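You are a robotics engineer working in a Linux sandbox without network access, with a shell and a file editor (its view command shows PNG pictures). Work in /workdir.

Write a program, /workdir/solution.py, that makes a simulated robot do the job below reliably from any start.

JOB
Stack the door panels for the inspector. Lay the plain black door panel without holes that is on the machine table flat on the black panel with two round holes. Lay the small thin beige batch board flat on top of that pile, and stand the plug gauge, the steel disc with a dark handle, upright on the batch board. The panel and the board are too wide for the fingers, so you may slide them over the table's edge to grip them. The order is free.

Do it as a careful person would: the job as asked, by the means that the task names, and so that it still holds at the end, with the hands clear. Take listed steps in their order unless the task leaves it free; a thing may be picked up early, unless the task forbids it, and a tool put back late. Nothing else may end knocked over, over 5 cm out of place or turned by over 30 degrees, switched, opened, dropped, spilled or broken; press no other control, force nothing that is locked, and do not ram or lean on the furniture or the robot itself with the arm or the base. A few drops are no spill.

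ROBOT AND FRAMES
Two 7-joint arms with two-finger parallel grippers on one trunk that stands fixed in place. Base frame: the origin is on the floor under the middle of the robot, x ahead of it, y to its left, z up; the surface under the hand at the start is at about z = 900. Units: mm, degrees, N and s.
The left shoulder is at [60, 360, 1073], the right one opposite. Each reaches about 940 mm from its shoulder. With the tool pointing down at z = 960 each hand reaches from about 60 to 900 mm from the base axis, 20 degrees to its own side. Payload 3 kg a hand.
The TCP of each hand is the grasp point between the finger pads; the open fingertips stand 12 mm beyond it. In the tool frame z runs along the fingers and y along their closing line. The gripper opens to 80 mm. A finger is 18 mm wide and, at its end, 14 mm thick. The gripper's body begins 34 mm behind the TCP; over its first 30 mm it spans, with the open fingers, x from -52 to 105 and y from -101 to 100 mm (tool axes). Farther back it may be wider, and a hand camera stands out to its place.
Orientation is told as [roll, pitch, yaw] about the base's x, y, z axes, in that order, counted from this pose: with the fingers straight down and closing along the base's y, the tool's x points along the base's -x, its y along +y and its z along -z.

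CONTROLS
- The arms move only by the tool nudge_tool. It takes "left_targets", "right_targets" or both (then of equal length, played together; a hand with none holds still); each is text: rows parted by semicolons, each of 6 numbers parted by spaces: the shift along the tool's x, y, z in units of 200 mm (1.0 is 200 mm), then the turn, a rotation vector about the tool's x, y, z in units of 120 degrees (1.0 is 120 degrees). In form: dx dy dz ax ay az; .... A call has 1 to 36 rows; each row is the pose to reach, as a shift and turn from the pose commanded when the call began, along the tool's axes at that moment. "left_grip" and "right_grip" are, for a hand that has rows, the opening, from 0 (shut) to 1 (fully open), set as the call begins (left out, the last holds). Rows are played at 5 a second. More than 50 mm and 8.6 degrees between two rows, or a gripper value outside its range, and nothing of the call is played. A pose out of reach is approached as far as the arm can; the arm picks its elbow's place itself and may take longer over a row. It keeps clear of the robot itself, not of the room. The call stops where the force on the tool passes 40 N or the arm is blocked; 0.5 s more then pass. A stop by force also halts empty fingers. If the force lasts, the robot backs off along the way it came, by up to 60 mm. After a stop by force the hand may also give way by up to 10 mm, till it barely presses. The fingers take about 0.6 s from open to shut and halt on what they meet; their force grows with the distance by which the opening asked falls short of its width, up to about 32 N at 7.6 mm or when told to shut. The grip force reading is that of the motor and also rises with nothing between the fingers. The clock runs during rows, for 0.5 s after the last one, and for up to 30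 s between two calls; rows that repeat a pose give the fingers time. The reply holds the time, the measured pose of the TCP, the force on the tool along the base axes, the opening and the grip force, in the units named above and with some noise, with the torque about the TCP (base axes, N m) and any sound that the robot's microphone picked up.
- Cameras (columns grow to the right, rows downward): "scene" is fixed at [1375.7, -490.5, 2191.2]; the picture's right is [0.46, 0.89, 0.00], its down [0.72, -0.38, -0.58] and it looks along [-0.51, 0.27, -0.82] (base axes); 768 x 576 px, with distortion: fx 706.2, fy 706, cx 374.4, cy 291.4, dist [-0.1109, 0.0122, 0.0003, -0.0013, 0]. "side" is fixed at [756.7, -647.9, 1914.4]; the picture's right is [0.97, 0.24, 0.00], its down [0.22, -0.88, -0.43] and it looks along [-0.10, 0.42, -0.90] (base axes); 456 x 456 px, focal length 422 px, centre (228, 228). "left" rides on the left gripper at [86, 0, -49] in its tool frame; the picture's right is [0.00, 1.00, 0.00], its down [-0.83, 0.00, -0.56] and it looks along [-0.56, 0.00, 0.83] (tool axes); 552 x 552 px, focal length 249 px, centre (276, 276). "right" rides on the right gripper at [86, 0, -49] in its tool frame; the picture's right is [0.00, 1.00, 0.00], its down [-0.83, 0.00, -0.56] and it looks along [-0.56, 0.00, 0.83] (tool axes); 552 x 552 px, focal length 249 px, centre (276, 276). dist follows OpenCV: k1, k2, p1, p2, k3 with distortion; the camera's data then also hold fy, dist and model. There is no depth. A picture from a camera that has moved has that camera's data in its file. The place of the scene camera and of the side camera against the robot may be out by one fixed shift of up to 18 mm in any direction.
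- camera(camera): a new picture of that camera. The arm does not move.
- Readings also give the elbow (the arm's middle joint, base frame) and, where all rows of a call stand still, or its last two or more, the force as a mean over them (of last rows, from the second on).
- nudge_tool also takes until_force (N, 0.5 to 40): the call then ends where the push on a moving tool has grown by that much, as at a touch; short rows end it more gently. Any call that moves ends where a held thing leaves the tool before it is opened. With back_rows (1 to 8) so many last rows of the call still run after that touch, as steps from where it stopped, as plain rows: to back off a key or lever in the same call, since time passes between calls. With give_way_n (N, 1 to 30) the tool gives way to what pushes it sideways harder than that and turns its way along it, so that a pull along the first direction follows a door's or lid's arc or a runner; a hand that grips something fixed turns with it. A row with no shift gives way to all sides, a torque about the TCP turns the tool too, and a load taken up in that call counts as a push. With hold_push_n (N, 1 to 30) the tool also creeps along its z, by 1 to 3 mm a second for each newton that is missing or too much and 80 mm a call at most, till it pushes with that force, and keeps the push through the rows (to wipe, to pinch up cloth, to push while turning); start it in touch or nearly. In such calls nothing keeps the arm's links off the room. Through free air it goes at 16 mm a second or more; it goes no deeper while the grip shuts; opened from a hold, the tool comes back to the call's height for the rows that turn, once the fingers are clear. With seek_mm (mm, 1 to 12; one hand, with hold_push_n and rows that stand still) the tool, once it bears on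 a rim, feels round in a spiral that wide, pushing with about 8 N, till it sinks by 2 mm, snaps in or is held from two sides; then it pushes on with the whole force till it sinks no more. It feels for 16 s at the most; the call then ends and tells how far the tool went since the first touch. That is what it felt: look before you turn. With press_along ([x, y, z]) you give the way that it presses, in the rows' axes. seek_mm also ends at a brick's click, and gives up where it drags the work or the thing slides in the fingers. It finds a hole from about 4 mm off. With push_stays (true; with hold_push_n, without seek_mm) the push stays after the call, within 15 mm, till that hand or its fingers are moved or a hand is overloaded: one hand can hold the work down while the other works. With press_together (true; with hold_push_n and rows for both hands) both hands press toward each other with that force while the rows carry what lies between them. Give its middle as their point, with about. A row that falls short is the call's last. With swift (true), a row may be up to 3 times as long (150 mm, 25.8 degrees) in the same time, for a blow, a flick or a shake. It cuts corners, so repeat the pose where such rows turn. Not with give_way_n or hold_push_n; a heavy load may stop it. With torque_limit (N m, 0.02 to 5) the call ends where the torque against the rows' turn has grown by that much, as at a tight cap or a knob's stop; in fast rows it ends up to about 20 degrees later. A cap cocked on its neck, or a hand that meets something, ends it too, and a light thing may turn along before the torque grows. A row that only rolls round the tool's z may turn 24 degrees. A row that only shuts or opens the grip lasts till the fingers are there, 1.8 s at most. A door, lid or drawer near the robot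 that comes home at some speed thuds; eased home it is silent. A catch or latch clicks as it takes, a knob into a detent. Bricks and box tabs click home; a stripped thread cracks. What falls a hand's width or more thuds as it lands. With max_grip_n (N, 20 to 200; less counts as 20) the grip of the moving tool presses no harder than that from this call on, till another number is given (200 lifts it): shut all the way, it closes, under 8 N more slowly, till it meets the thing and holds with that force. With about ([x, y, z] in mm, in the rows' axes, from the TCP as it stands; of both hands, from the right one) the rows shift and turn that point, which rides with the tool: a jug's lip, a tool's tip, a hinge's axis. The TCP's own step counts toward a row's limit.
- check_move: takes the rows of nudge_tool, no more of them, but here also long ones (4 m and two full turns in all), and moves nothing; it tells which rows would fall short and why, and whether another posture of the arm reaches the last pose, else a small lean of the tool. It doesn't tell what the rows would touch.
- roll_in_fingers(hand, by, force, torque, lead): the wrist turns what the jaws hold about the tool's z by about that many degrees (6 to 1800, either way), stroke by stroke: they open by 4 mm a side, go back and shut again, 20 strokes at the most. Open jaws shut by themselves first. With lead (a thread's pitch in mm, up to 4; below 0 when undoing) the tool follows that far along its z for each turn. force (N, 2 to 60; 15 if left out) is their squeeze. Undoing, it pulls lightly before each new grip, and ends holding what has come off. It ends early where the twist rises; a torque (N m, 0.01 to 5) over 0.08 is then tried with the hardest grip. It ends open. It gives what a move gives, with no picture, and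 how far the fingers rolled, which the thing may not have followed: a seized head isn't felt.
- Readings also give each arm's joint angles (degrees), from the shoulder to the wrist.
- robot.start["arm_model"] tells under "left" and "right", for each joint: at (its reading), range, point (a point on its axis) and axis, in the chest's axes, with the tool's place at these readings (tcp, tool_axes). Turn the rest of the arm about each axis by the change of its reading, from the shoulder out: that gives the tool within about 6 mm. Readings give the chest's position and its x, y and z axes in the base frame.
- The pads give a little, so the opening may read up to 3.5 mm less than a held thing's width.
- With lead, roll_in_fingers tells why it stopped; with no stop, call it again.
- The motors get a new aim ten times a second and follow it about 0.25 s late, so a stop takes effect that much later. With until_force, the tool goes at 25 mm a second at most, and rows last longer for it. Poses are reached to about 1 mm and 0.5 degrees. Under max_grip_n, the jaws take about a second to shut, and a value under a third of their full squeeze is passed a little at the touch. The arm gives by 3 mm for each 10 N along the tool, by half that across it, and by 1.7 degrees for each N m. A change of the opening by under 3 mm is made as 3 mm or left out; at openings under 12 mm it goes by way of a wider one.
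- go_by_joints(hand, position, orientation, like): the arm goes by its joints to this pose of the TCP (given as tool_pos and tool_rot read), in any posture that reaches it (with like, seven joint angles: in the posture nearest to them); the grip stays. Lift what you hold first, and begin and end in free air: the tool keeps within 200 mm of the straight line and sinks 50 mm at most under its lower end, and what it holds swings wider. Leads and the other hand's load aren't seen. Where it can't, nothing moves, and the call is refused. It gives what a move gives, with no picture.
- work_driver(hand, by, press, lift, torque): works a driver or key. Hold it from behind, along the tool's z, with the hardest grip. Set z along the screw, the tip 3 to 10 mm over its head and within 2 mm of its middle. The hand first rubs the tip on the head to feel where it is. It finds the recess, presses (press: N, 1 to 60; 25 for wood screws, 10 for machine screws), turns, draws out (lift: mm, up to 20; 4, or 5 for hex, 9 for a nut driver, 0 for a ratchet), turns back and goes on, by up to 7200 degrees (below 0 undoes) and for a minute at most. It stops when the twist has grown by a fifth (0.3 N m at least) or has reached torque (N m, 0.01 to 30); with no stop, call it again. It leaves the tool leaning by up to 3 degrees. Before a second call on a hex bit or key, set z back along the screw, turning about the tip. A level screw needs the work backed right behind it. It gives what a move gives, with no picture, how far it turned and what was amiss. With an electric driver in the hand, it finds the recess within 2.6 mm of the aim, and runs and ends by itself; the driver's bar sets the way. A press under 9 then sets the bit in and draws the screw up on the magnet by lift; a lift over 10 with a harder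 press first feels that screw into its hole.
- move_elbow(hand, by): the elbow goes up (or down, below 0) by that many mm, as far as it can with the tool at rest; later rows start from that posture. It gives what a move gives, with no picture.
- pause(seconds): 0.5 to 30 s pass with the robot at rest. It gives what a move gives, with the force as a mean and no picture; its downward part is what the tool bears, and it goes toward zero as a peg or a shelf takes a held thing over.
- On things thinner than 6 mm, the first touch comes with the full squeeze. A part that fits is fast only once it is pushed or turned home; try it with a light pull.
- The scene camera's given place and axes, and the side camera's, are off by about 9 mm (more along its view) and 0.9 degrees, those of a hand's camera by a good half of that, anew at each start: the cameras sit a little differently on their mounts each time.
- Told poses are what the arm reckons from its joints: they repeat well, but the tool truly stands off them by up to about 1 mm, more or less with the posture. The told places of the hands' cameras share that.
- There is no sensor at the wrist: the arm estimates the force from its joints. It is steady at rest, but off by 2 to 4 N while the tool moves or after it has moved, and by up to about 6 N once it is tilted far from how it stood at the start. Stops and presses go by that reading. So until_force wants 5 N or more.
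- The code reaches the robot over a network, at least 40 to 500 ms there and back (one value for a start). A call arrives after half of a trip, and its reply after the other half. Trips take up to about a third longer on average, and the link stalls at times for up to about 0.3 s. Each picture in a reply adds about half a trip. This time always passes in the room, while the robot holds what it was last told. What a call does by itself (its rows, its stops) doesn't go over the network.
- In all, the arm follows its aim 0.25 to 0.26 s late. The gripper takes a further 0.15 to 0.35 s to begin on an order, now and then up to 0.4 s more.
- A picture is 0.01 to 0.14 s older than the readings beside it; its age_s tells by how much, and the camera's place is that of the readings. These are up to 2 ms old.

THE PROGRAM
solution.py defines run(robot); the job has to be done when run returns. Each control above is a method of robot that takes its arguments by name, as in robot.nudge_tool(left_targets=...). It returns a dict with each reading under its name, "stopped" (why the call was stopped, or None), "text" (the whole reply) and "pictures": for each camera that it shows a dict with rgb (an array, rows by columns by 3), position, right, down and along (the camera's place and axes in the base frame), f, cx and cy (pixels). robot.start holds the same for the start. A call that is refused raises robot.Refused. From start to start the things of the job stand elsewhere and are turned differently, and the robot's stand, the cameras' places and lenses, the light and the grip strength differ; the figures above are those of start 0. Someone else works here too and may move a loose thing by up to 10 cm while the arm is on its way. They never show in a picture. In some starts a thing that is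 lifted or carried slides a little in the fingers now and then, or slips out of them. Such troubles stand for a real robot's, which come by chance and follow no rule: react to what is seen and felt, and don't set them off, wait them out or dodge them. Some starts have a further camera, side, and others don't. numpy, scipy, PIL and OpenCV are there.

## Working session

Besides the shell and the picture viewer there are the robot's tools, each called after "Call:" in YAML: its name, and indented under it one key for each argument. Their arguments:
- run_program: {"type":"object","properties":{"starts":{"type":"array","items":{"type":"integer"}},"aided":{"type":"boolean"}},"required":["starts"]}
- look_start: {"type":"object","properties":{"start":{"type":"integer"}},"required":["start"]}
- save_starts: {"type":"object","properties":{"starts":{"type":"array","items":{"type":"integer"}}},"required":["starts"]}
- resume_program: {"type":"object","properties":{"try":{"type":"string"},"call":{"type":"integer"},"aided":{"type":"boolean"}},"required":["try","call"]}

Start 0 reads:
time_s: 0.0
left_tool_pos: [557.3, 104.2, 1174.2]
left_tool_rot: [0.0, 0.0, 0.0]
left_force: [0.0, 0.0, 0.0]
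left_torque: [0.0, 0.0, 0.0]
left_width: 80.0
left_gripper_force: 0.1
left_joint angles: [22.3, -0.7, 4.9, 104.1, 0.1, 76.6, 27.2]
left_elbow: [130.0, 324.0, 1389.9]
right_tool_pos: [568.4, -324.9, 1145.9]
right_tool_rot: [0.0, 0.0, 0.0]
right_force: [0.0, 0.0, 0.0]
right_torque: [0.0, 0.0, 0.0]
right_width: 80.0
right_gripper_force: 0.1
right_joint angles: [-0.1, -9.1, 3.8, 117.8, 0.7, 71.3, 3.4]
right_elbow: [90.9, -355.0, 1397.8]
chest position: [0.0, 0.2, 1073.0]
chest axes: [[1.0, 0.0, 0.0], [0.0, 1.0, 0.0], [0.0, 0.0, 1.0]]
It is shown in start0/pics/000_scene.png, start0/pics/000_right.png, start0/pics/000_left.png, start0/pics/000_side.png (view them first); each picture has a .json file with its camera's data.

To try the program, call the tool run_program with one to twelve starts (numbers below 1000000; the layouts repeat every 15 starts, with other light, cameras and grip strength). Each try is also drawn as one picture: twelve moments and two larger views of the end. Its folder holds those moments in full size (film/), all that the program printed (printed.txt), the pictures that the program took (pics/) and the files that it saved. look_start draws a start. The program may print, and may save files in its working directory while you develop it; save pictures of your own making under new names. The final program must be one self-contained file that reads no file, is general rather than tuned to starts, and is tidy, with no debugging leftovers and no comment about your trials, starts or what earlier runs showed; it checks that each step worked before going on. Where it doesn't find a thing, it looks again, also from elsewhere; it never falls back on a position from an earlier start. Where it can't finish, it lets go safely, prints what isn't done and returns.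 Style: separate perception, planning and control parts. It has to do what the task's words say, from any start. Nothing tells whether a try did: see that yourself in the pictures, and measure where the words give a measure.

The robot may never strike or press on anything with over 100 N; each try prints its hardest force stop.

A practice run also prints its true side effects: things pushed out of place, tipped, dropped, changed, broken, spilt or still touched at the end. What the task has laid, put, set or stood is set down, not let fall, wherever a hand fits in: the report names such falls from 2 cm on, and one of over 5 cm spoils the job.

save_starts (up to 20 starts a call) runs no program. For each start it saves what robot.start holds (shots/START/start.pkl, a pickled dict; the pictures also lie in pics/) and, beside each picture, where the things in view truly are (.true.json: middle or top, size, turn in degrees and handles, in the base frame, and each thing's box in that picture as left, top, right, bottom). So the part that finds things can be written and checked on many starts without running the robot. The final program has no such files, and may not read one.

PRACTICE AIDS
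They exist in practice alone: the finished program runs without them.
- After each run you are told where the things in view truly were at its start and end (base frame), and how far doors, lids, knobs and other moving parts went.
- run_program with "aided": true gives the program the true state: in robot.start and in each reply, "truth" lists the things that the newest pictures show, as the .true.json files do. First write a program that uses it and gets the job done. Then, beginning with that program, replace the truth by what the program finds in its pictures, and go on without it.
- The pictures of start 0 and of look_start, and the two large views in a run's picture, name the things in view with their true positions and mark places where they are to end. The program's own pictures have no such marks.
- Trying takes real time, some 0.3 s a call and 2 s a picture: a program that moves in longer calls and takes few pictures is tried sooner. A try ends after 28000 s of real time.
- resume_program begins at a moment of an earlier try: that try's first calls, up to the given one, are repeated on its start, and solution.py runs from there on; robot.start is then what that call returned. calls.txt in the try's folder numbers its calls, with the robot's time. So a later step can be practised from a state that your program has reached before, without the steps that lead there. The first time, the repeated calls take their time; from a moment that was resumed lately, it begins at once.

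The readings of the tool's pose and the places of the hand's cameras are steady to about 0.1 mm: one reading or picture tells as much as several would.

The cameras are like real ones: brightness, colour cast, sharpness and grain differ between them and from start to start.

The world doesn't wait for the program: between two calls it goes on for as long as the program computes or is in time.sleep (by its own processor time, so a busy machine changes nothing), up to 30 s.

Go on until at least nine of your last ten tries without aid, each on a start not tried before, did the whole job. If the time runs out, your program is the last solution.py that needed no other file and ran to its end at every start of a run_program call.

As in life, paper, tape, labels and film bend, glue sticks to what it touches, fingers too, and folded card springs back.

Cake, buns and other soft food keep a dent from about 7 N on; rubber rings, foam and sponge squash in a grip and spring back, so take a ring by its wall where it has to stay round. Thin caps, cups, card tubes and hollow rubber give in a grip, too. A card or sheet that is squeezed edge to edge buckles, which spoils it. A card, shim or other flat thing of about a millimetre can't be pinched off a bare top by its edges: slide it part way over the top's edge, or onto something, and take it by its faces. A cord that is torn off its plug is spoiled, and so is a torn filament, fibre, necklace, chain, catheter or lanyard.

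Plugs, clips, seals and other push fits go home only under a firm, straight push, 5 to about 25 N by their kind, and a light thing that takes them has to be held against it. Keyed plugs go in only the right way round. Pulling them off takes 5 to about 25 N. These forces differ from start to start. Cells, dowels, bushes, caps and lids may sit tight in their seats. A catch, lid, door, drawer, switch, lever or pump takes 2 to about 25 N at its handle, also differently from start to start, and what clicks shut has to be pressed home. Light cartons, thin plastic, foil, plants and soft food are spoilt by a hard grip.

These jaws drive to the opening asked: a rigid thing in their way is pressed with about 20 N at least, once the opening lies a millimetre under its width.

```bash
cd /workdir; ls -laR . | head -50; for f in start0/pics/*.json; do echo $f; cat $f; echo; done; nproc; free -g; python3 -c "import numpy, scipy, cv2, PIL; print(numpy.__version__, scipy.__version__, cv2.__version__, PIL.__version__)"; python3 --version
```

```text
.:
total 16
drwxr-xr-x  4 agent agent 4096 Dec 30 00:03 .
drwxr-xr-x 22 root  root  4096 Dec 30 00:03 ..
drwxr-xr-x  2 agent agent 4096 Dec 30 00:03 pics
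drwxr-xr-x  3 agent agent 4096 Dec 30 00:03 start0

./pics:
total 8
drwxr-xr-x 2 agent agent 4096 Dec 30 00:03 .
drwxr-xr-x 4 agent agent 4096 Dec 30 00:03 ..

./start0:
total 12
drwxr-xr-x 3 agent agent 4096 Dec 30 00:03 .
drwxr-xr-x 4 agent agent 4096 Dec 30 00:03 ..
drwxr-xr-x 2 agent agent 4096 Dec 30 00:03 pics

./start0/pics:
total 1696
drwxr-xr-x 2 agent agent   4096 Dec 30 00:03 .
drwxr-xr-x 3 agent agent   4096 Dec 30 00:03 ..
-rw-r--r-- 1 agent agent    189 Jan  1  1970 000_left.json
-rw-r--r-- 1 agent agent 440853 Jan  1  1970 000_left.png
-rw-r--r-- 1 agent agent    192 Jan  1  1970 000_right.json
-rw-r--r-- 1 agent agent 416172 Jan  1  1970 000_right.png
-rw-r--r-- 1 agent agent    276 Jan  1  1970 000_scene.json
-rw-r--r-- 1 agent agent 563169 Jan  1  1970 000_scene.png
-rw-r--r-- 1 agent agent    195 Jan  1  1970 000_side.json
-rw-r--r-- 1 agent agent 285947 Jan  1  1970 000_side.png
start0/pics/000_left.json
{"position": [472.5, 103.6, 1222.4], "right": [-0.001, 1.0, 0.0], "down": [0.8281, 0.0008, 0.5606], "along": [0.5606, 0.0006, -0.8281], "f": 248.7, "cx": 276.0, "cy": 276.0, "age_s": 0.043}
start0/pics/000_right.json
{"position": [482.5, -325.7, 1194.9], "right": [-0.001, 1.0, 0.0004], "down": [0.8284, 0.0007, 0.5602], "along": [0.5602, 0.0009, -0.8284], "f": 248.7, "cx": 276.0, "cy": 276.0, "age_s": 0.03}
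start0/pics/000_scene.json
{"position": [1375.7, -490.5, 2191.2], "right": [0.4638, 0.8859, 0.0], "down": [0.7226, -0.3784, -0.5785], "along": [-0.5125, 0.2683, -0.8157], "f": 706.2, "cx": 374.4, "cy": 291.4, "fy": 706.0, "dist": [-0.1109, 0.0122, 0.0003, -0.0013, 0], "model": "radial", "age_s": 0.029}
start0/pics/000_side.json
{"position": [756.7, -647.9, 1914.4], "right": [0.9701, 0.2428, 0.0], "down": [0.2191, -0.8755, -0.4308], "along": [-0.1046, 0.4179, -0.9025], "f": 422.2, "cx": 228.0, "cy": 228.0, "age_s": 0.05}
2
               total        used        free      shared  buff/cache   available
Mem:               3           0           3           0           0           3
Swap:              0           0           0
2.3.5 1.16.1 4.12.0 12.3.0
Python 3.13.15
```

View /workdir/start0/pics/000_scene.png

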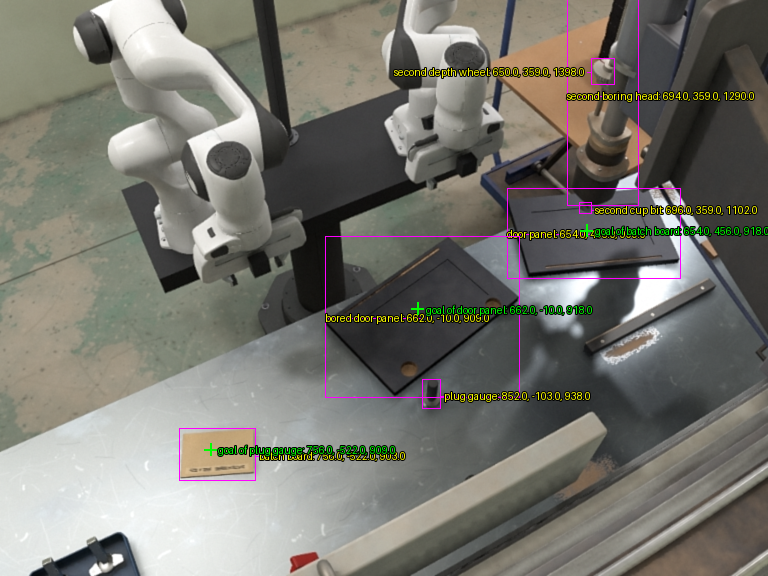

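View /workdir/start0/pics/000_right.png

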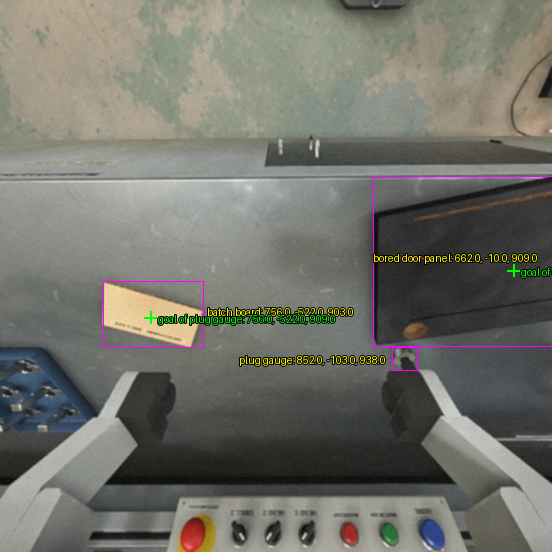

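View /workdir/start0/pics/000_left.png

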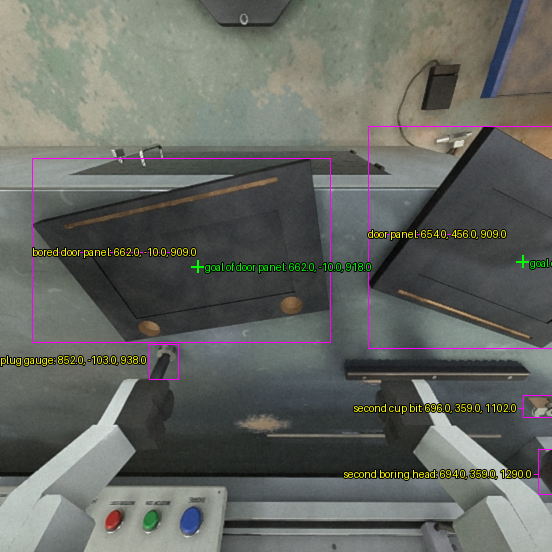

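View /workdir/start0/pics/000_side.png

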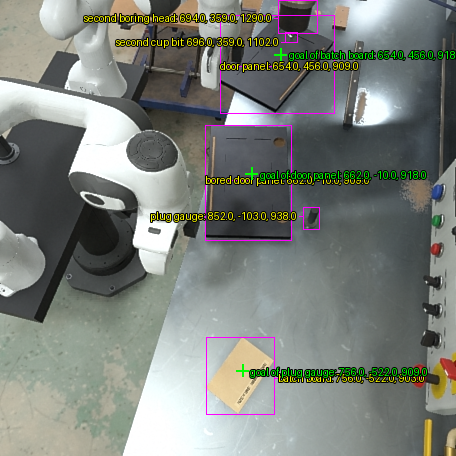

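Call:
save_starts:
  starts: [0,1,2,3,4,5,6,7,8,9,10,11,12,13,14]

```text
shots/0: start.pkl, pics/000_scene.true.json, pics/000_right.true.json, pics/000_left.true.json, pics/000_side.true.json
shots/1: start.pkl, pics/000_scene.true.json, pics/000_right.true.json, pics/000_left.true.json, pics/000_side.true.json
shots/2: start.pkl, pics/000_scene.true.json, pics/000_right.true.json, pics/000_left.true.json, pics/000_side.true.json
shots/3: start.pkl, pics/000_scene.true.json, pics/000_right.true.json, pics/000_left.true.json, pics/000_side.true.json
shots/4: start.pkl, pics/000_scene.true.json, pics/000_right.true.json, pics/000_left.true.json, pics/000_side.true.json
shots/5: start.pkl, pics/000_scene.true.json, pics/000_right.true.json, pics/000_left.true.json, pics/000_side.true.json
shots/6: start.pkl, pics/000_scene.true.json, pics/000_right.true.json, pics/000_left.true.json, pics/000_side.true.json
shots/7: start.pkl, pics/000_scene.true.json, pics/000_right.true.json, pics/000_left.true.json, pics/000_side.true.json
shots/8: start.pkl, pics/000_scene.true.json, pics/000_right.true.json, pics/000_left.true.json, pics/000_side.true.json
shots/9: start.pkl, pics/000_scene.true.json, pics/000_right.true.json, pics/000_left.true.json, pics/000_side.true.json
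shots/10: start.pkl, pics/000_scene.true.json, pics/000_right.true.json, pics/000_left.true.json, pics/000_side.true.json
shots/11: start.pkl, pics/000_scene.true.json, pics/000_right.true.json, pics/000_left.true.json, pics/000_side.true.json
shots/12: start.pkl, pics/000_scene.true.json, pics/000_right.true.json, pics/000_left.true.json, pics/000_side.true.json
shots/13: start.pkl, pics/000_scene.true.json, pics/000_right.true.json, pics/000_left.true.json, pics/000_side.true.json
shots/14: start.pkl, pics/000_scene.true.json, pics/000_right.true.json, pics/000_left.true.json, pics/000_side.true.json
```

```bash
cd /workdir; ls shots/0 shots/0/pics; cat shots/0/pics/000_scene.true.json; echo; cat shots/0/pics/000_left.true.json; python3 - <<'E'
import pickle, numpy as np
d=pickle.load(open('shots/0/start.pkl','rb'))
def show(d,ind=0):
    for k,v in d.items():
        if isinstance(v,dict):
            print(' '*ind+k+':'); show(v,ind+2)
        elif isinstance(v,np.ndarray): print(' '*ind+k,'array',v.shape,v.dtype, v if v.size<10 else '')
        else: print(' '*ind+k,repr(v)[:1500])
show(d)
E
```

```text
shots/0:
pics
start.pkl

shots/0/pics:
000_left.json
000_left.png
000_left.true.json
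000_right.json
000_right.png
000_right.true.json
000_scene.json
000_scene.png
000_scene.true.json
000_side.json
000_side.png
000_side.true.json
{"time_s": 0.0, "things": [{"name": "door panel", "centre": [654.0, 456.0, 909.0], "size": [360.0, 225.0, 18.0], "yaw": -112.0, "tilt": 0, "foot_top_z": [900.0, 918.0], "box": [507, 188, 680, 278]}, {"name": "bored door panel", "centre": [662.0, -10.0, 909.0], "size": [360.0, 225.0, 18.0], "yaw": 102.0, "tilt": 0, "foot_top_z": [900.0, 918.0], "box": [325, 236, 519, 397]}, {"name": "batch board", "centre": [756.0, -522.0, 903.0], "size": [140.0, 90.0, 6.0], "yaw": -113.0, "tilt": 0, "foot_top_z": [900.0, 906.0], "box": [179, 428, 255, 480]}, {"name": "plug gauge", "centre": [852.0, -103.0, 938.0], "size": [35.0, 35.0, 77.0], "yaw": -107.0, "tilt": 0, "foot_top_z": [900.0, 977.0], "box": [422, 379, 440, 408]}, {"name": "second cup bit", "centre": [696.0, 359.0, 1102.0], "moves": "turns", "axis": [0.0, 0.0, 1.0], "pivot": [696.0, 359.0, 1110.0], "now": 0.0, "shut_open": [0.0, 360.0], "box": [579, 202, 591, 213]}, {"name": "second boring head", "centre": [694.0, 359.0, 1290.0], "moves": "slides", "axis": [0.0, 0.0, -1.0], "now": -0.0, "shut_open": [0.0, 192.0], "box": [567, -14, 638, 205]}, {"name": "second depth wheel", "centre": [650.0, 359.0, 1398.0], "handles": [[650.0, 359.0, 1399.0]], "moves": "turns", "axis": [0.0, 0.0, 1.0], "pivot": [650.0, 359.0, 1400.0], "now": 180.0, "shut_open": [0.0, 180.0], "box": [591, 58, 614, 84]}]}
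{"time_s": 0.0, "things": [{"name": "door panel", "centre": [654.0, 456.0, 909.0], "size": [360.0, 225.0, 18.0], "yaw": -112.0, "tilt": 0, "foot_top_z": [900.0, 918.0], "box": [368, 126, 552, 348]}, {"name": "bored door panel", "centre": [662.0, -10.0, 909.0], "size": [360.0, 225.0, 18.0], "yaw": 102.0, "tilt": 0, "foot_top_z": [900.0, 918.0], "box": [32, 158, 330, 342]}, {"name": "batch board", "centre": [756.0, -522.0, 903.0], "size": [140.0, 90.0, 6.0], "yaw": -113.0, "tilt": 0, "foot_top_z": [900.0, 906.0]}, {"name": "plug gauge", "centre": [852.0, -103.0, 938.0], "size": [35.0, 35.0, 77.0], "yaw": -107.0, "tilt": 0, "foot_top_z": [900.0, 977.0], "box": [149, 344, 178, 379]}, {"name": "second cup bit", "centre": [696.0, 359.0, 1102.0], "moves": "turns", "axis": [0.0, 0.0, 1.0], "pivot": [696.0, 359.0, 1110.0], "now": 0.0, "shut_open": [0.0, 360.0], "box": [523, 395, 552, 417]}, {"name": "second boring head", "centre": [694.0, 359.0, 1290.0], "moves": "slides", "axis": [0.0, 0.0, -1.0], "now": -0.0, "shut_open": [0.0, 192.0], "box": [538, 449, 552, 494]}, {"name": "second depth wheel", "centre": [650.0, 359.0, 1398.0], "handles": [[650.0, 359.0, 1399.0]], "moves": "turns", "axis": [0.0, 0.0, 1.0], "pivot": [650.0, 359.0, 1400.0], "now": 180.0, "shut_open": [0.0, 180.0]}]}stopped None
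text 'time_s: 0.0\nleft_tool_pos: [557.3, 104.2, 1174.2]\nleft_tool_rot: [0.0, 0.0, 0.0]\nleft_force: [0.0, 0.0, 0.0]\nleft_torque: [0.0, 0.0, 0.0]\nleft_width: 80.0\nleft_gripper_force: 0.1\nleft_joint angles: [22.3, -0.7, 4.9, 104.1, 0.1, 76.6, 27.2]\nleft_elbow: [130.0, 324.0, 1389.9]\nright_tool_pos: [568.4, -324.9, 1145.9]\nright_tool_rot: [0.0, 0.0, 0.0]\nright_force: [0.0, 0.0, 0.0]\nright_torque: [0.0, 0.0, 0.0]\nright_width: 80.0\nright_gripper_force: 0.1\nright_joint angles: [-0.1, -9.1, 3.8, 117.8, 0.7, 71.3, 3.4]\nright_elbow: [90.9, -355.0, 1397.8]\nchest position: [0.0, 0.2, 1073.0]\nchest axes: [[1.0, 0.0, 0.0], [0.0, 1.0, 0.0], [0.0, 0.0, 1.0]]'
time_s 0.0
left_tool_pos [557.3, 104.2, 1174.2]
left_tool_rot [0.0, 0.0, 0.0]
left_force [0.0, 0.0, 0.0]
left_torque [0.0, 0.0, 0.0]
left_width 80.0
left_gripper_force 0.1
left_joint angles [22.3, -0.7, 4.9, 104.1, 0.1, 76.6, 27.2]
left_elbow [130.0, 324.0, 1389.9]
right_tool_pos [568.4, -324.9, 1145.9]
right_tool_rot [0.0, 0.0, 0.0]
right_force [0.0, 0.0, 0.0]
right_torque [0.0, 0.0, 0.0]
right_width 80.0
right_gripper_force 0.1
right_joint angles [-0.1, -9.1, 3.8, 117.8, 0.7, 71.3, 3.4]
right_elbow [90.9, -355.0, 1397.8]
chest position [0.0, 0.2, 1073.0]
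chest axes [[1.0, 0.0, 0.0], [0.0, 1.0, 0.0], [0.0, 0.0, 1.0]]
pictures:
  scene:
    position array (3,) float64 [1375.7 -490.5 2191.2]
    right array (3,) float64 [0.4638 0.8859 0.    ]
    down array (3,) float64 [ 0.7226 -0.3784 -0.5785]
    along array (3,) float64 [-0.5125  0.2683 -0.8157]
    f 706.2
    cx 374.4
    cy 291.4
    fy 706.0
    dist array (5,) float64 [-0.1109  0.0122  0.0003 -0.0013  0.    ]
    model 'radial'
    age_s 0.029
    rgb array (576, 768, 3) uint8 
  right:
    position array (3,) float64 [ 482.5 -325.7 1194.9]
    right array (3,) float64 [-1.e-03  1.e+00  4.e-04]
    down array (3,) float64 [8.284e-01 7.000e-04 5.602e-01]
    along array (3,) float64 [ 0.5602  0.0009 -0.8284]
    f 248.7
    cx 276.0
    cy 276.0
    age_s 0.03
    rgb array (552, 552, 3) uint8 
  left:
    position array (3,) float64 [ 472.5  103.6 1222.4]
    right array (3,) float64 [-0.001  1.     0.   ]
    down array (3,) float64 [8.281e-01 8.000e-04 5.606e-01]
    along array (3,) float64 [ 5.606e-01  6.000e-04 -8.281e-01]
    f 248.7
    cx 276.0
    cy 276.0
    age_s 0.043
    rgb array (552, 552, 3) uint8 
  side:
    position array (3,) float64 [ 756.7 -647.9 1914.4]
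    right array (3,) float64 [0.9701 0.2428 0.    ]
    down array (3,) float64 [ 0.2191 -0.8755 -0.4308]
    along array (3,) float64 [-0.1046  0.4179 -0.9025]
    f 422.2
    cx 228.0
    cy 228.0
    age_s 0.05
    rgb array (456, 456, 3) uint8 
arm_model:
  left:
    at [22.34, -0.7, 4.86, 104.09, 0.06, 76.62, 27.17]
    range [[-164.0, 164.0], [-99.0, 99.0], [-164.0, 164.0], [6.0, 174.0], [-164.0, 164.0], [-33.0, 179.0], [-209.0, 119.0]]
    point [[60.0, 360.0, 0.0], [60.0, 360.0, 0.0], [56.4, 361.5, 316.0], [129.8, 323.8, 317.0], [479.1, 144.3, 308.3], [479.1, 144.3, 308.3], [557.3, 104.1, 201.2]]
    axis [[0.0, 0.0, -1.0], [0.3802, 0.9249, 0.0], [0.0113, -0.0046, -0.9999], [0.4571, 0.8894, 0.001], [-0.8653, 0.4444, 0.2317], [0.4569, 0.8895, 0.0], [0.0002, -0.0001, 1.0]]
    slides [False, False, False, False, False, False, False]
    tcp [557.3, 104.1, 101.2]
    tool_axes [[-1.0, 0.0002, 0.0002], [0.0002, 1.0, 0.0001], [-0.0002, 0.0001, -1.0]]
  right:
    at [-0.12, -9.13, 3.83, 117.84, 0.65, 71.29, 3.44]
    range [[-164.0, 164.0], [-99.0, 99.0], [-164.0, 164.0], [6.0, 174.0], [-164.0, 164.0], [-33.0, 179.0], [-209.0, 119.0]]
    point [[60.0, -360.0, 0.0], [60.0, -360.0, 0.0], [9.8, -359.9, 312.0], [91.1, -354.6, 325.1], [480.5, -330.1, 279.9], [480.5, -330.1, 279.9], [568.3, -324.8, 172.9]]
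    axis [[0.0, 0.0, 1.0], [0.0021, 1.0, 0.0], [-0.1587, 0.0003, 0.9873], [-0.0639, 0.9979, -0.0106], [0.9454, 0.0571, -0.321], [-0.0602, 0.9982, 0.0002], [-0.0003, 0.0002, -1.0]]
    slides [False, False, False, False, False, False, False]
    tcp [568.3, -324.8, 72.9]
    tool_axes [[-1.0, -0.0002, 0.0003], [-0.0002, 1.0, 0.0002], [-0.0003, 0.0002, -1.0]]
```

```bash
cd /workdir; mkdir -p dev out; python3 - <<'E'
import pickle, numpy as np, json, glob
from PIL import Image, ImageDraw
for s in range(15):
    d=pickle.load(open(f'shots/{s}/start.pkl','rb'))
    T={}
    for f in glob.glob(f'shots/{s}/pics/*.true.json'):
        for t in json.load(open(f))['things']: T[t['name']]=t
    print('start',s,'L',d['left_tool_pos'],d['left_tool_rot'],'R',d['right_tool_pos'],'chest',d['chest position'],list(d['pictures']), 'scene',d['pictures']['scene']['position'])
    for n,t in T.items():
        print('   ',n,t['centre'],t.get('size'),t.get('yaw'),t.get('tilt'),t.get('foot_top_z'))
for k in range(0,15,4):
    W=Image.new('RGB',(768*2,576*2))
    for i,s in enumerate(range(k,min(k+4,15))):
        d=pickle.load(open(f'shots/{s}/start.pkl','rb'))
        im=Image.fromarray(d['pictures']['scene']['rgb']); ImageDraw.Draw(im).text((5,5),str(s),fill='red')
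        W.paste(im,(768*(i%2),576*(i//2)))
    W.save(f'out/scene{k}.png')
E
```

```text
start 0 L [557.3, 104.2, 1174.2] [0.0, 0.0, 0.0] R [568.4, -324.9, 1145.9] chest [0.0, 0.2, 1073.0] ['scene', 'right', 'left', 'side'] scene [1375.7 -490.5 2191.2]
    door panel [654.0, 456.0, 909.0] [360.0, 225.0, 18.0] -112.0 0 [900.0, 918.0]
    bored door panel [662.0, -10.0, 909.0] [360.0, 225.0, 18.0] 102.0 0 [900.0, 918.0]
    batch board [756.0, -522.0, 903.0] [140.0, 90.0, 6.0] -113.0 0 [900.0, 906.0]
    plug gauge [852.0, -103.0, 938.0] [35.0, 35.0, 77.0] -107.0 0 [900.0, 977.0]
    second cup bit [696.0, 359.0, 1102.0] None None None None
    second boring head [694.0, 359.0, 1290.0] None None None None
    second depth wheel [650.0, 359.0, 1398.0] None None None None
start 1 L [605.0, -15.8, 1158.2] [0.0, 0.0, 0.0] R [405.6, -439.2, 1196.0] chest [0.2, -0.0, 1073.0] ['scene', 'right', 'left', 'side'] scene [ -532.4 -1183.6  1804.7]
    door panel [714.0, -177.0, 909.0] [360.0, 225.0, 18.0] 116.0 0 [900.0, 918.0]
    bored door panel [351.0, -622.0, 909.0] [360.0, 225.0, 18.0] 14.0 0 [900.0, 918.0]
    batch board [4.0, -779.0, 903.0] [140.0, 90.0, 6.0] 175.0 0 [900.0, 906.0]
    plug gauge [557.0, -447.0, 938.0] [35.0, 35.0, 77.0] 28.0 0 [900.0, 977.0]
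    second cup bit [675.0, -238.0, 1102.0] None None None None
    first cup bit [847.0, -65.0, 1102.0] None None None None
    second boring head [674.0, -237.0, 1290.0] None None None None
    first boring head [846.0, -64.0, 1290.0] None None None None
    second depth wheel [642.0, -205.0, 1398.0] None None None None
    first depth wheel [815.0, -33.0, 1398.0] None None None None
    wood chip [936.0, 16.0, 902.0] [26.0, 12.0, 4.0] -105.0 0 [900.0, 904.0]
start 2 L [425.3, 501.9, 1145.1] [0.1, 0.1, -0.3] R [476.0, 93.9, 1143.2] chest [0.1, 0.1, 1072.9] ['scene', 'right', 'left', 'side'] scene [1075.  -210.8 1683.7]
    door panel [266.0, 658.0, 909.0] [360.0, 225.0, 18.0] 57.0 0 [900.0, 918.0]
    bored door panel [562.0, 377.0, 909.0] [360.0, 225.0, 18.0] 133.0 0 [900.0, 918.0]
    batch board [887.0, 118.0, 903.0] [140.0, 90.0, 6.0] 89.0 0 [900.0, 906.0]
    plug gauge [774.0, 687.0, 938.0] [35.0, 35.0, 77.0] -2.0 0 [900.0, 977.0]
    second boring head [201.0, 709.0, 1290.0] None None None None
    second depth wheel [170.0, 678.0, 1398.0] None None None None
    bore button [784.0, 707.0, 1085.0] None None None None
    motor start button [837.0, 654.0, 1085.0] None None None None
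start 3 L [466.3, 464.4, 1111.3] [0.1, 0.0, 0.0] R [333.5, -494.0, 1177.4] chest [0.0, -0.1, 1073.1] ['scene', 'right', 'left', 'side'] scene [  64.3 -927.7 1858.7]
    door panel [741.0, -124.0, 909.0] [360.0, 225.0, 18.0] 74.0 0 [900.0, 918.0]
    bored door panel [383.0, -453.0, 909.0] [360.0, 225.0, 18.0] -141.0 0 [900.0, 918.0]
    batch board [91.0, -632.0, 903.0] [140.0, 90.0, 6.0] -62.0 0 [900.0, 906.0]
    plug gauge [444.0, -701.0, 938.0] [35.0, 35.0, 77.0] 50.0 0 [900.0, 977.0]
    counter reset button [604.0, -816.0, 1175.0] None None None None
    motor start button [653.0, -766.0, 1085.0] None None None None
    motor stop button [604.0, -816.0, 1085.0] None None None None
    first head switch [547.0, -865.0, 1085.0] None None None None
    bore button [706.0, -713.0, 1085.0] None None None None
start 4 L [466.5, 463.9, 1120.6] [0.0, 0.0, 0.0] R [386.0, -471.7, 1099.6] chest [0.1, 0.0, 1072.9] ['scene', 'right', 'left', 'side'] scene [  -59.9 -1045.8  1905.7]
    door panel [726.0, -235.0, 909.0] [360.0, 225.0, 18.0] 105.0 0 [900.0, 918.0]
    bored door panel [370.0, -606.0, 909.0] [360.0, 225.0, 18.0] -150.0 0 [900.0, 918.0]
    batch board [166.0, -804.0, 903.0] [140.0, 90.0, 6.0] 139.0 0 [900.0, 906.0]
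    plug gauge [697.0, -812.0, 938.0] [35.0, 35.0, 77.0] 89.0 0 [900.0, 977.0]
    second cup bit [746.0, -238.0, 1102.0] None None None None
start 5 L [569.0, 92.1, 1172.0] [0.0, 0.0, 0.0] R [508.8, -419.3, 1134.3] chest [-0.3, 0.1, 1073.0] ['scene', 'right', 'left', 'side'] scene [1577.9 -991.1 2224.4]
    door panel [597.0, 369.0, 909.0] [360.0, 225.0, 18.0] -101.0 0 [900.0, 918.0]
    bored door panel [666.0, -156.0, 909.0] [360.0, 225.0, 18.0] 108.0 0 [900.0, 918.0]
    batch board [611.0, -535.0, 903.0] [140.0, 90.0, 6.0] -173.0 0 [900.0, 906.0]
    plug gauge [904.0, 195.0, 938.0] [35.0, 35.0, 77.0] 90.0 0 [900.0, 977.0]
    second cup bit [646.0, 409.0, 1102.0] None None None None
    second boring head [644.0, 409.0, 1290.0] None None None None
    second depth wheel [600.0, 409.0, 1398.0] None None None None
start 6 L [423.8, 570.7, 1134.8] [0.1, 0.0, -0.1] R [490.3, -333.4, 1121.9] chest [-0.0, -0.1, 1072.9] ['scene', 'right', 'left', 'side'] scene [1041.1 -376.  1903.1]
    door panel [536.0, 514.0, 909.0] [360.0, 225.0, 18.0] -154.0 0 [900.0, 918.0]
    bored door panel [601.0, -175.0, 909.0] [360.0, 225.0, 18.0] 0.0 0 [900.0, 918.0]
    batch board [471.0, -496.0, 903.0] [140.0, 90.0, 6.0] 25.0 0 [900.0, 906.0]
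    plug gauge [771.0, 6.0, 938.0] [35.0, 35.0, 77.0] 70.0 0 [900.0, 977.0]
    second cup bit [546.0, 459.0, 1102.0] None None None None
    first cup bit [546.0, 703.0, 1102.0] None None None None
    second boring head [544.0, 459.0, 1290.0] None None None None
    first boring head [544.0, 703.0, 1290.0] None None None None
    second depth wheel [500.0, 459.0, 1398.0] None None None None
    wood chip [603.0, 827.0, 902.0] [24.0, 20.0, 5.0] -70.0 0 [900.0, 905.0]
    hinge arm [697.0, -679.0, 940.0] None None None None
    emergency stop button [933.0, -370.0, 1090.0] None None None None
start 7 L [466.8, 463.7, 1098.9] [-0.1, 0.2, 0.0] R [436.6, -465.2, 1142.6] chest [0.1, 0.2, 1073.1] ['scene', 'right', 'left', 'side'] scene [  355.  -1003.   1817.9]
    door panel [827.0, -116.0, 909.0] [360.0, 225.0, 18.0] -166.0 0 [900.0, 918.0]
    bored door panel [465.0, -590.0, 909.0] [360.0, 225.0, 18.0] -141.0 0 [900.0, 918.0]
    batch board [188.0, -706.0, 903.0] [140.0, 90.0, 6.0] 155.0 0 [900.0, 906.0]
    plug gauge [665.0, -417.0, 938.0] [35.0, 35.0, 77.0] -20.0 0 [900.0, 977.0]
    second cup bit [781.0, -202.0, 1102.0] None None None None
start 8 L [466.8, 463.8, 1182.0] [0.0, 0.0, 0.0] R [402.7, -503.2, 1097.1] chest [-0.1, -0.0, 1072.9] ['scene', 'right', 'left', 'side'] scene [1256.4 -712.5 1725.1]
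    door panel [791.0, -180.0, 909.0] [360.0, 225.0, 18.0] -82.0 0 [900.0, 918.0]
    bored door panel [337.0, -605.0, 909.0] [360.0, 225.0, 18.0] 47.0 0 [900.0, 918.0]
    batch board [51.0, -817.0, 903.0] [140.0, 90.0, 6.0] -168.0 0 [900.0, 906.0]
    plug gauge [702.0, -505.0, 938.0] [35.0, 35.0, 77.0] 165.0 0 [900.0, 977.0]
    second cup bit [746.0, -238.0, 1102.0] None None None None
start 9 L [591.7, 0.4, 1128.3] [0.0, 0.0, 0.1] R [390.5, -381.3, 1179.4] chest [0.1, 0.0, 1073.0] ['scene', 'right', 'left', 'side'] scene [1177.8 -201.2 1848. ]
    door panel [569.0, 236.0, 909.0] [360.0, 225.0, 18.0] -115.0 0 [900.0, 918.0]
    bored door panel [579.0, -190.0, 909.0] [360.0, 225.0, 18.0] -96.0 0 [900.0, 918.0]
    batch board [522.0, -554.0, 903.0] [140.0, 90.0, 6.0] 40.0 0 [900.0, 906.0]
    plug gauge [820.0, -275.0, 938.0] [35.0, 35.0, 77.0] -150.0 0 [900.0, 977.0]
    second cup bit [596.0, 309.0, 1102.0] None None None None
    second boring head [594.0, 309.0, 1290.0] None None None None
    second depth wheel [550.0, 309.0, 1398.0] None None None None
start 10 L [626.0, 310.8, 1112.3] [-0.1, 0.1, 0.0] R [593.2, -202.2, 1148.7] chest [-0.2, 0.2, 1073.0] ['scene', 'right', 'left', 'side'] scene [1194.5  -79.1 1903.1]
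    door panel [609.0, 604.0, 909.0] [360.0, 225.0, 18.0] -88.0 0 [900.0, 918.0]
    bored door panel [605.0, -56.0, 909.0] [360.0, 225.0, 18.0] -50.0 0 [900.0, 918.0]
    batch board [507.0, -390.0, 903.0] [140.0, 90.0, 6.0] 25.0 0 [900.0, 906.0]
    plug gauge [870.0, 188.0, 938.0] [35.0, 35.0, 77.0] -5.0 0 [900.0, 977.0]
    second cup bit [596.0, 609.0, 1102.0] None None None None
    second boring head [594.0, 609.0, 1290.0] None None None None
    emergency stop button [983.0, -220.0, 1090.0] None None None None
    bore button [1004.0, 195.0, 1085.0] None None None None
    mains switch [1000.0, -215.0, 1175.0] None None None None
    drill head switch [999.0, -145.0, 1085.0] None None None None
    hinge arm [747.0, -529.0, 940.0] None None None None
    air valve lever [987.0, -342.0, 1120.0] None None None None
    second depth wheel [550.0, 609.0, 1398.0] None None None None
    motor start button [1004.0, 120.0, 1085.0] None None None None
    second head switch [999.0, -85.0, 1085.0] None None None None
    cup hinge [765.0, -528.0, 910.0] [62.0, 35.0, 13.0] -88.0 0 [904.0, 917.0]
start 11 L [595.0, 137.6, 1178.2] [0.0, -0.1, -0.1] R [430.9, -305.6, 1188.8] chest [0.0, 0.0, 1072.9] ['scene', 'right', 'left', 'side'] scene [1132.1 -481.1 1736.5]
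    door panel [560.0, 481.0, 909.0] [360.0, 225.0, 18.0] -98.0 0 [900.0, 918.0]
    bored door panel [645.0, -176.0, 909.0] [360.0, 225.0, 18.0] 101.0 0 [900.0, 918.0]
    batch board [538.0, -471.0, 903.0] [140.0, 90.0, 6.0] 23.0 0 [900.0, 906.0]
    plug gauge [642.0, 191.0, 938.0] [35.0, 35.0, 77.0] -99.0 0 [900.0, 977.0]
    second cup bit [496.0, 409.0, 1102.0] None None None None
    second boring head [494.0, 409.0, 1290.0] None None None None
    bore button [904.0, -5.0, 1085.0] None None None None
    motor start button [904.0, -80.0, 1085.0] None None None None
    motor stop button [904.0, -150.0, 1085.0] None None None None
start 12 L [533.5, 225.9, 1118.3] [0.0, 0.0, 0.0] R [510.1, -195.9, 1177.4] chest [0.1, 0.0, 1073.0] ['scene', 'right', 'left', 'side'] scene [1023.3 -491.5 2119. ]
    door panel [478.0, 446.0, 909.0] [360.0, 225.0, 18.0] -58.0 0 [900.0, 918.0]
    bored door panel [443.0, 24.0, 909.0] [360.0, 225.0, 18.0] 95.0 0 [900.0, 918.0]
    batch board [401.0, -260.0, 903.0] [140.0, 90.0, 6.0] -8.0 0 [900.0, 906.0]
    plug gauge [864.0, -26.0, 938.0] [35.0, 35.0, 77.0] 11.0 0 [900.0, 977.0]
    second cup bit [496.0, 509.0, 1102.0] None None None None
    second boring head [494.0, 509.0, 1290.0] None None None None
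    bore button [904.0, 95.0, 1085.0] None None None None
    second head switch [899.0, -185.0, 1085.0] None None None None
    drill head switch [899.0, -245.0, 1085.0] None None None None
    emergency stop button [883.0, -320.0, 1090.0] None None None None
    first head switch [899.0, -125.0, 1085.0] None None None None
    second depth wheel [450.0, 509.0, 1398.0] None None None None
    mains switch [900.0, -315.0, 1175.0] None None None None
    counter reset button [904.0, -50.0, 1175.0] None None None None
    motor start button [904.0, 20.0, 1085.0] None None None None
    motor stop button [904.0, -50.0, 1085.0] None None None None
start 13 L [459.0, 157.7, 1199.9] [0.0, 0.0, 0.0] R [593.8, -355.0, 1164.0] chest [-0.0, -0.0, 1073.0] ['scene', 'right', 'left', 'side'] scene [1244.6   26.7 1864.8]
    door panel [623.0, 341.0, 909.0] [360.0, 225.0, 18.0] 129.0 0 [900.0, 918.0]
    bored door panel [647.0, -95.0, 909.0] [360.0, 225.0, 18.0] 83.0 0 [900.0, 918.0]
    batch board [610.0, -415.0, 903.0] [140.0, 90.0, 6.0] -125.0 0 [900.0, 906.0]
    plug gauge [905.0, -206.0, 938.0] [35.0, 35.0, 77.0] 82.0 0 [900.0, 977.0]
    second boring head [644.0, 359.0, 1290.0] None None None None
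    second cup bit [646.0, 359.0, 1102.0] None None None None
    second depth wheel [600.0, 359.0, 1398.0] None None None None
start 14 L [334.9, 26.8, 1174.1] [-0.1, -0.1, -0.1] R [454.3, -432.6, 1154.4] chest [0.1, 0.1, 1073.1] ['scene', 'right', 'left', 'side'] scene [ 653.5 -874.3 1527.3]
    door panel [476.0, 319.0, 909.0] [360.0, 225.0, 18.0] -24.0 0 [900.0, 918.0]
    bored door panel [720.0, -277.0, 909.0] [360.0, 225.0, 18.0] 179.0 0 [900.0, 918.0]
    batch board [413.0, -411.0, 903.0] [140.0, 90.0, 6.0] 67.0 0 [900.0, 906.0]
    plug gauge [602.0, 8.0, 938.0] [35.0, 35.0, 77.0] 39.0 0 [900.0, 977.0]
    second cup bit [496.0, 309.0, 1102.0] None None None None
    second boring head [494.0, 309.0, 1290.0] None None None None
    second depth wheel [449.0, 309.0, 1398.0] None None None None
    emergency stop button [883.0, -520.0, 1090.0] None None None None
```

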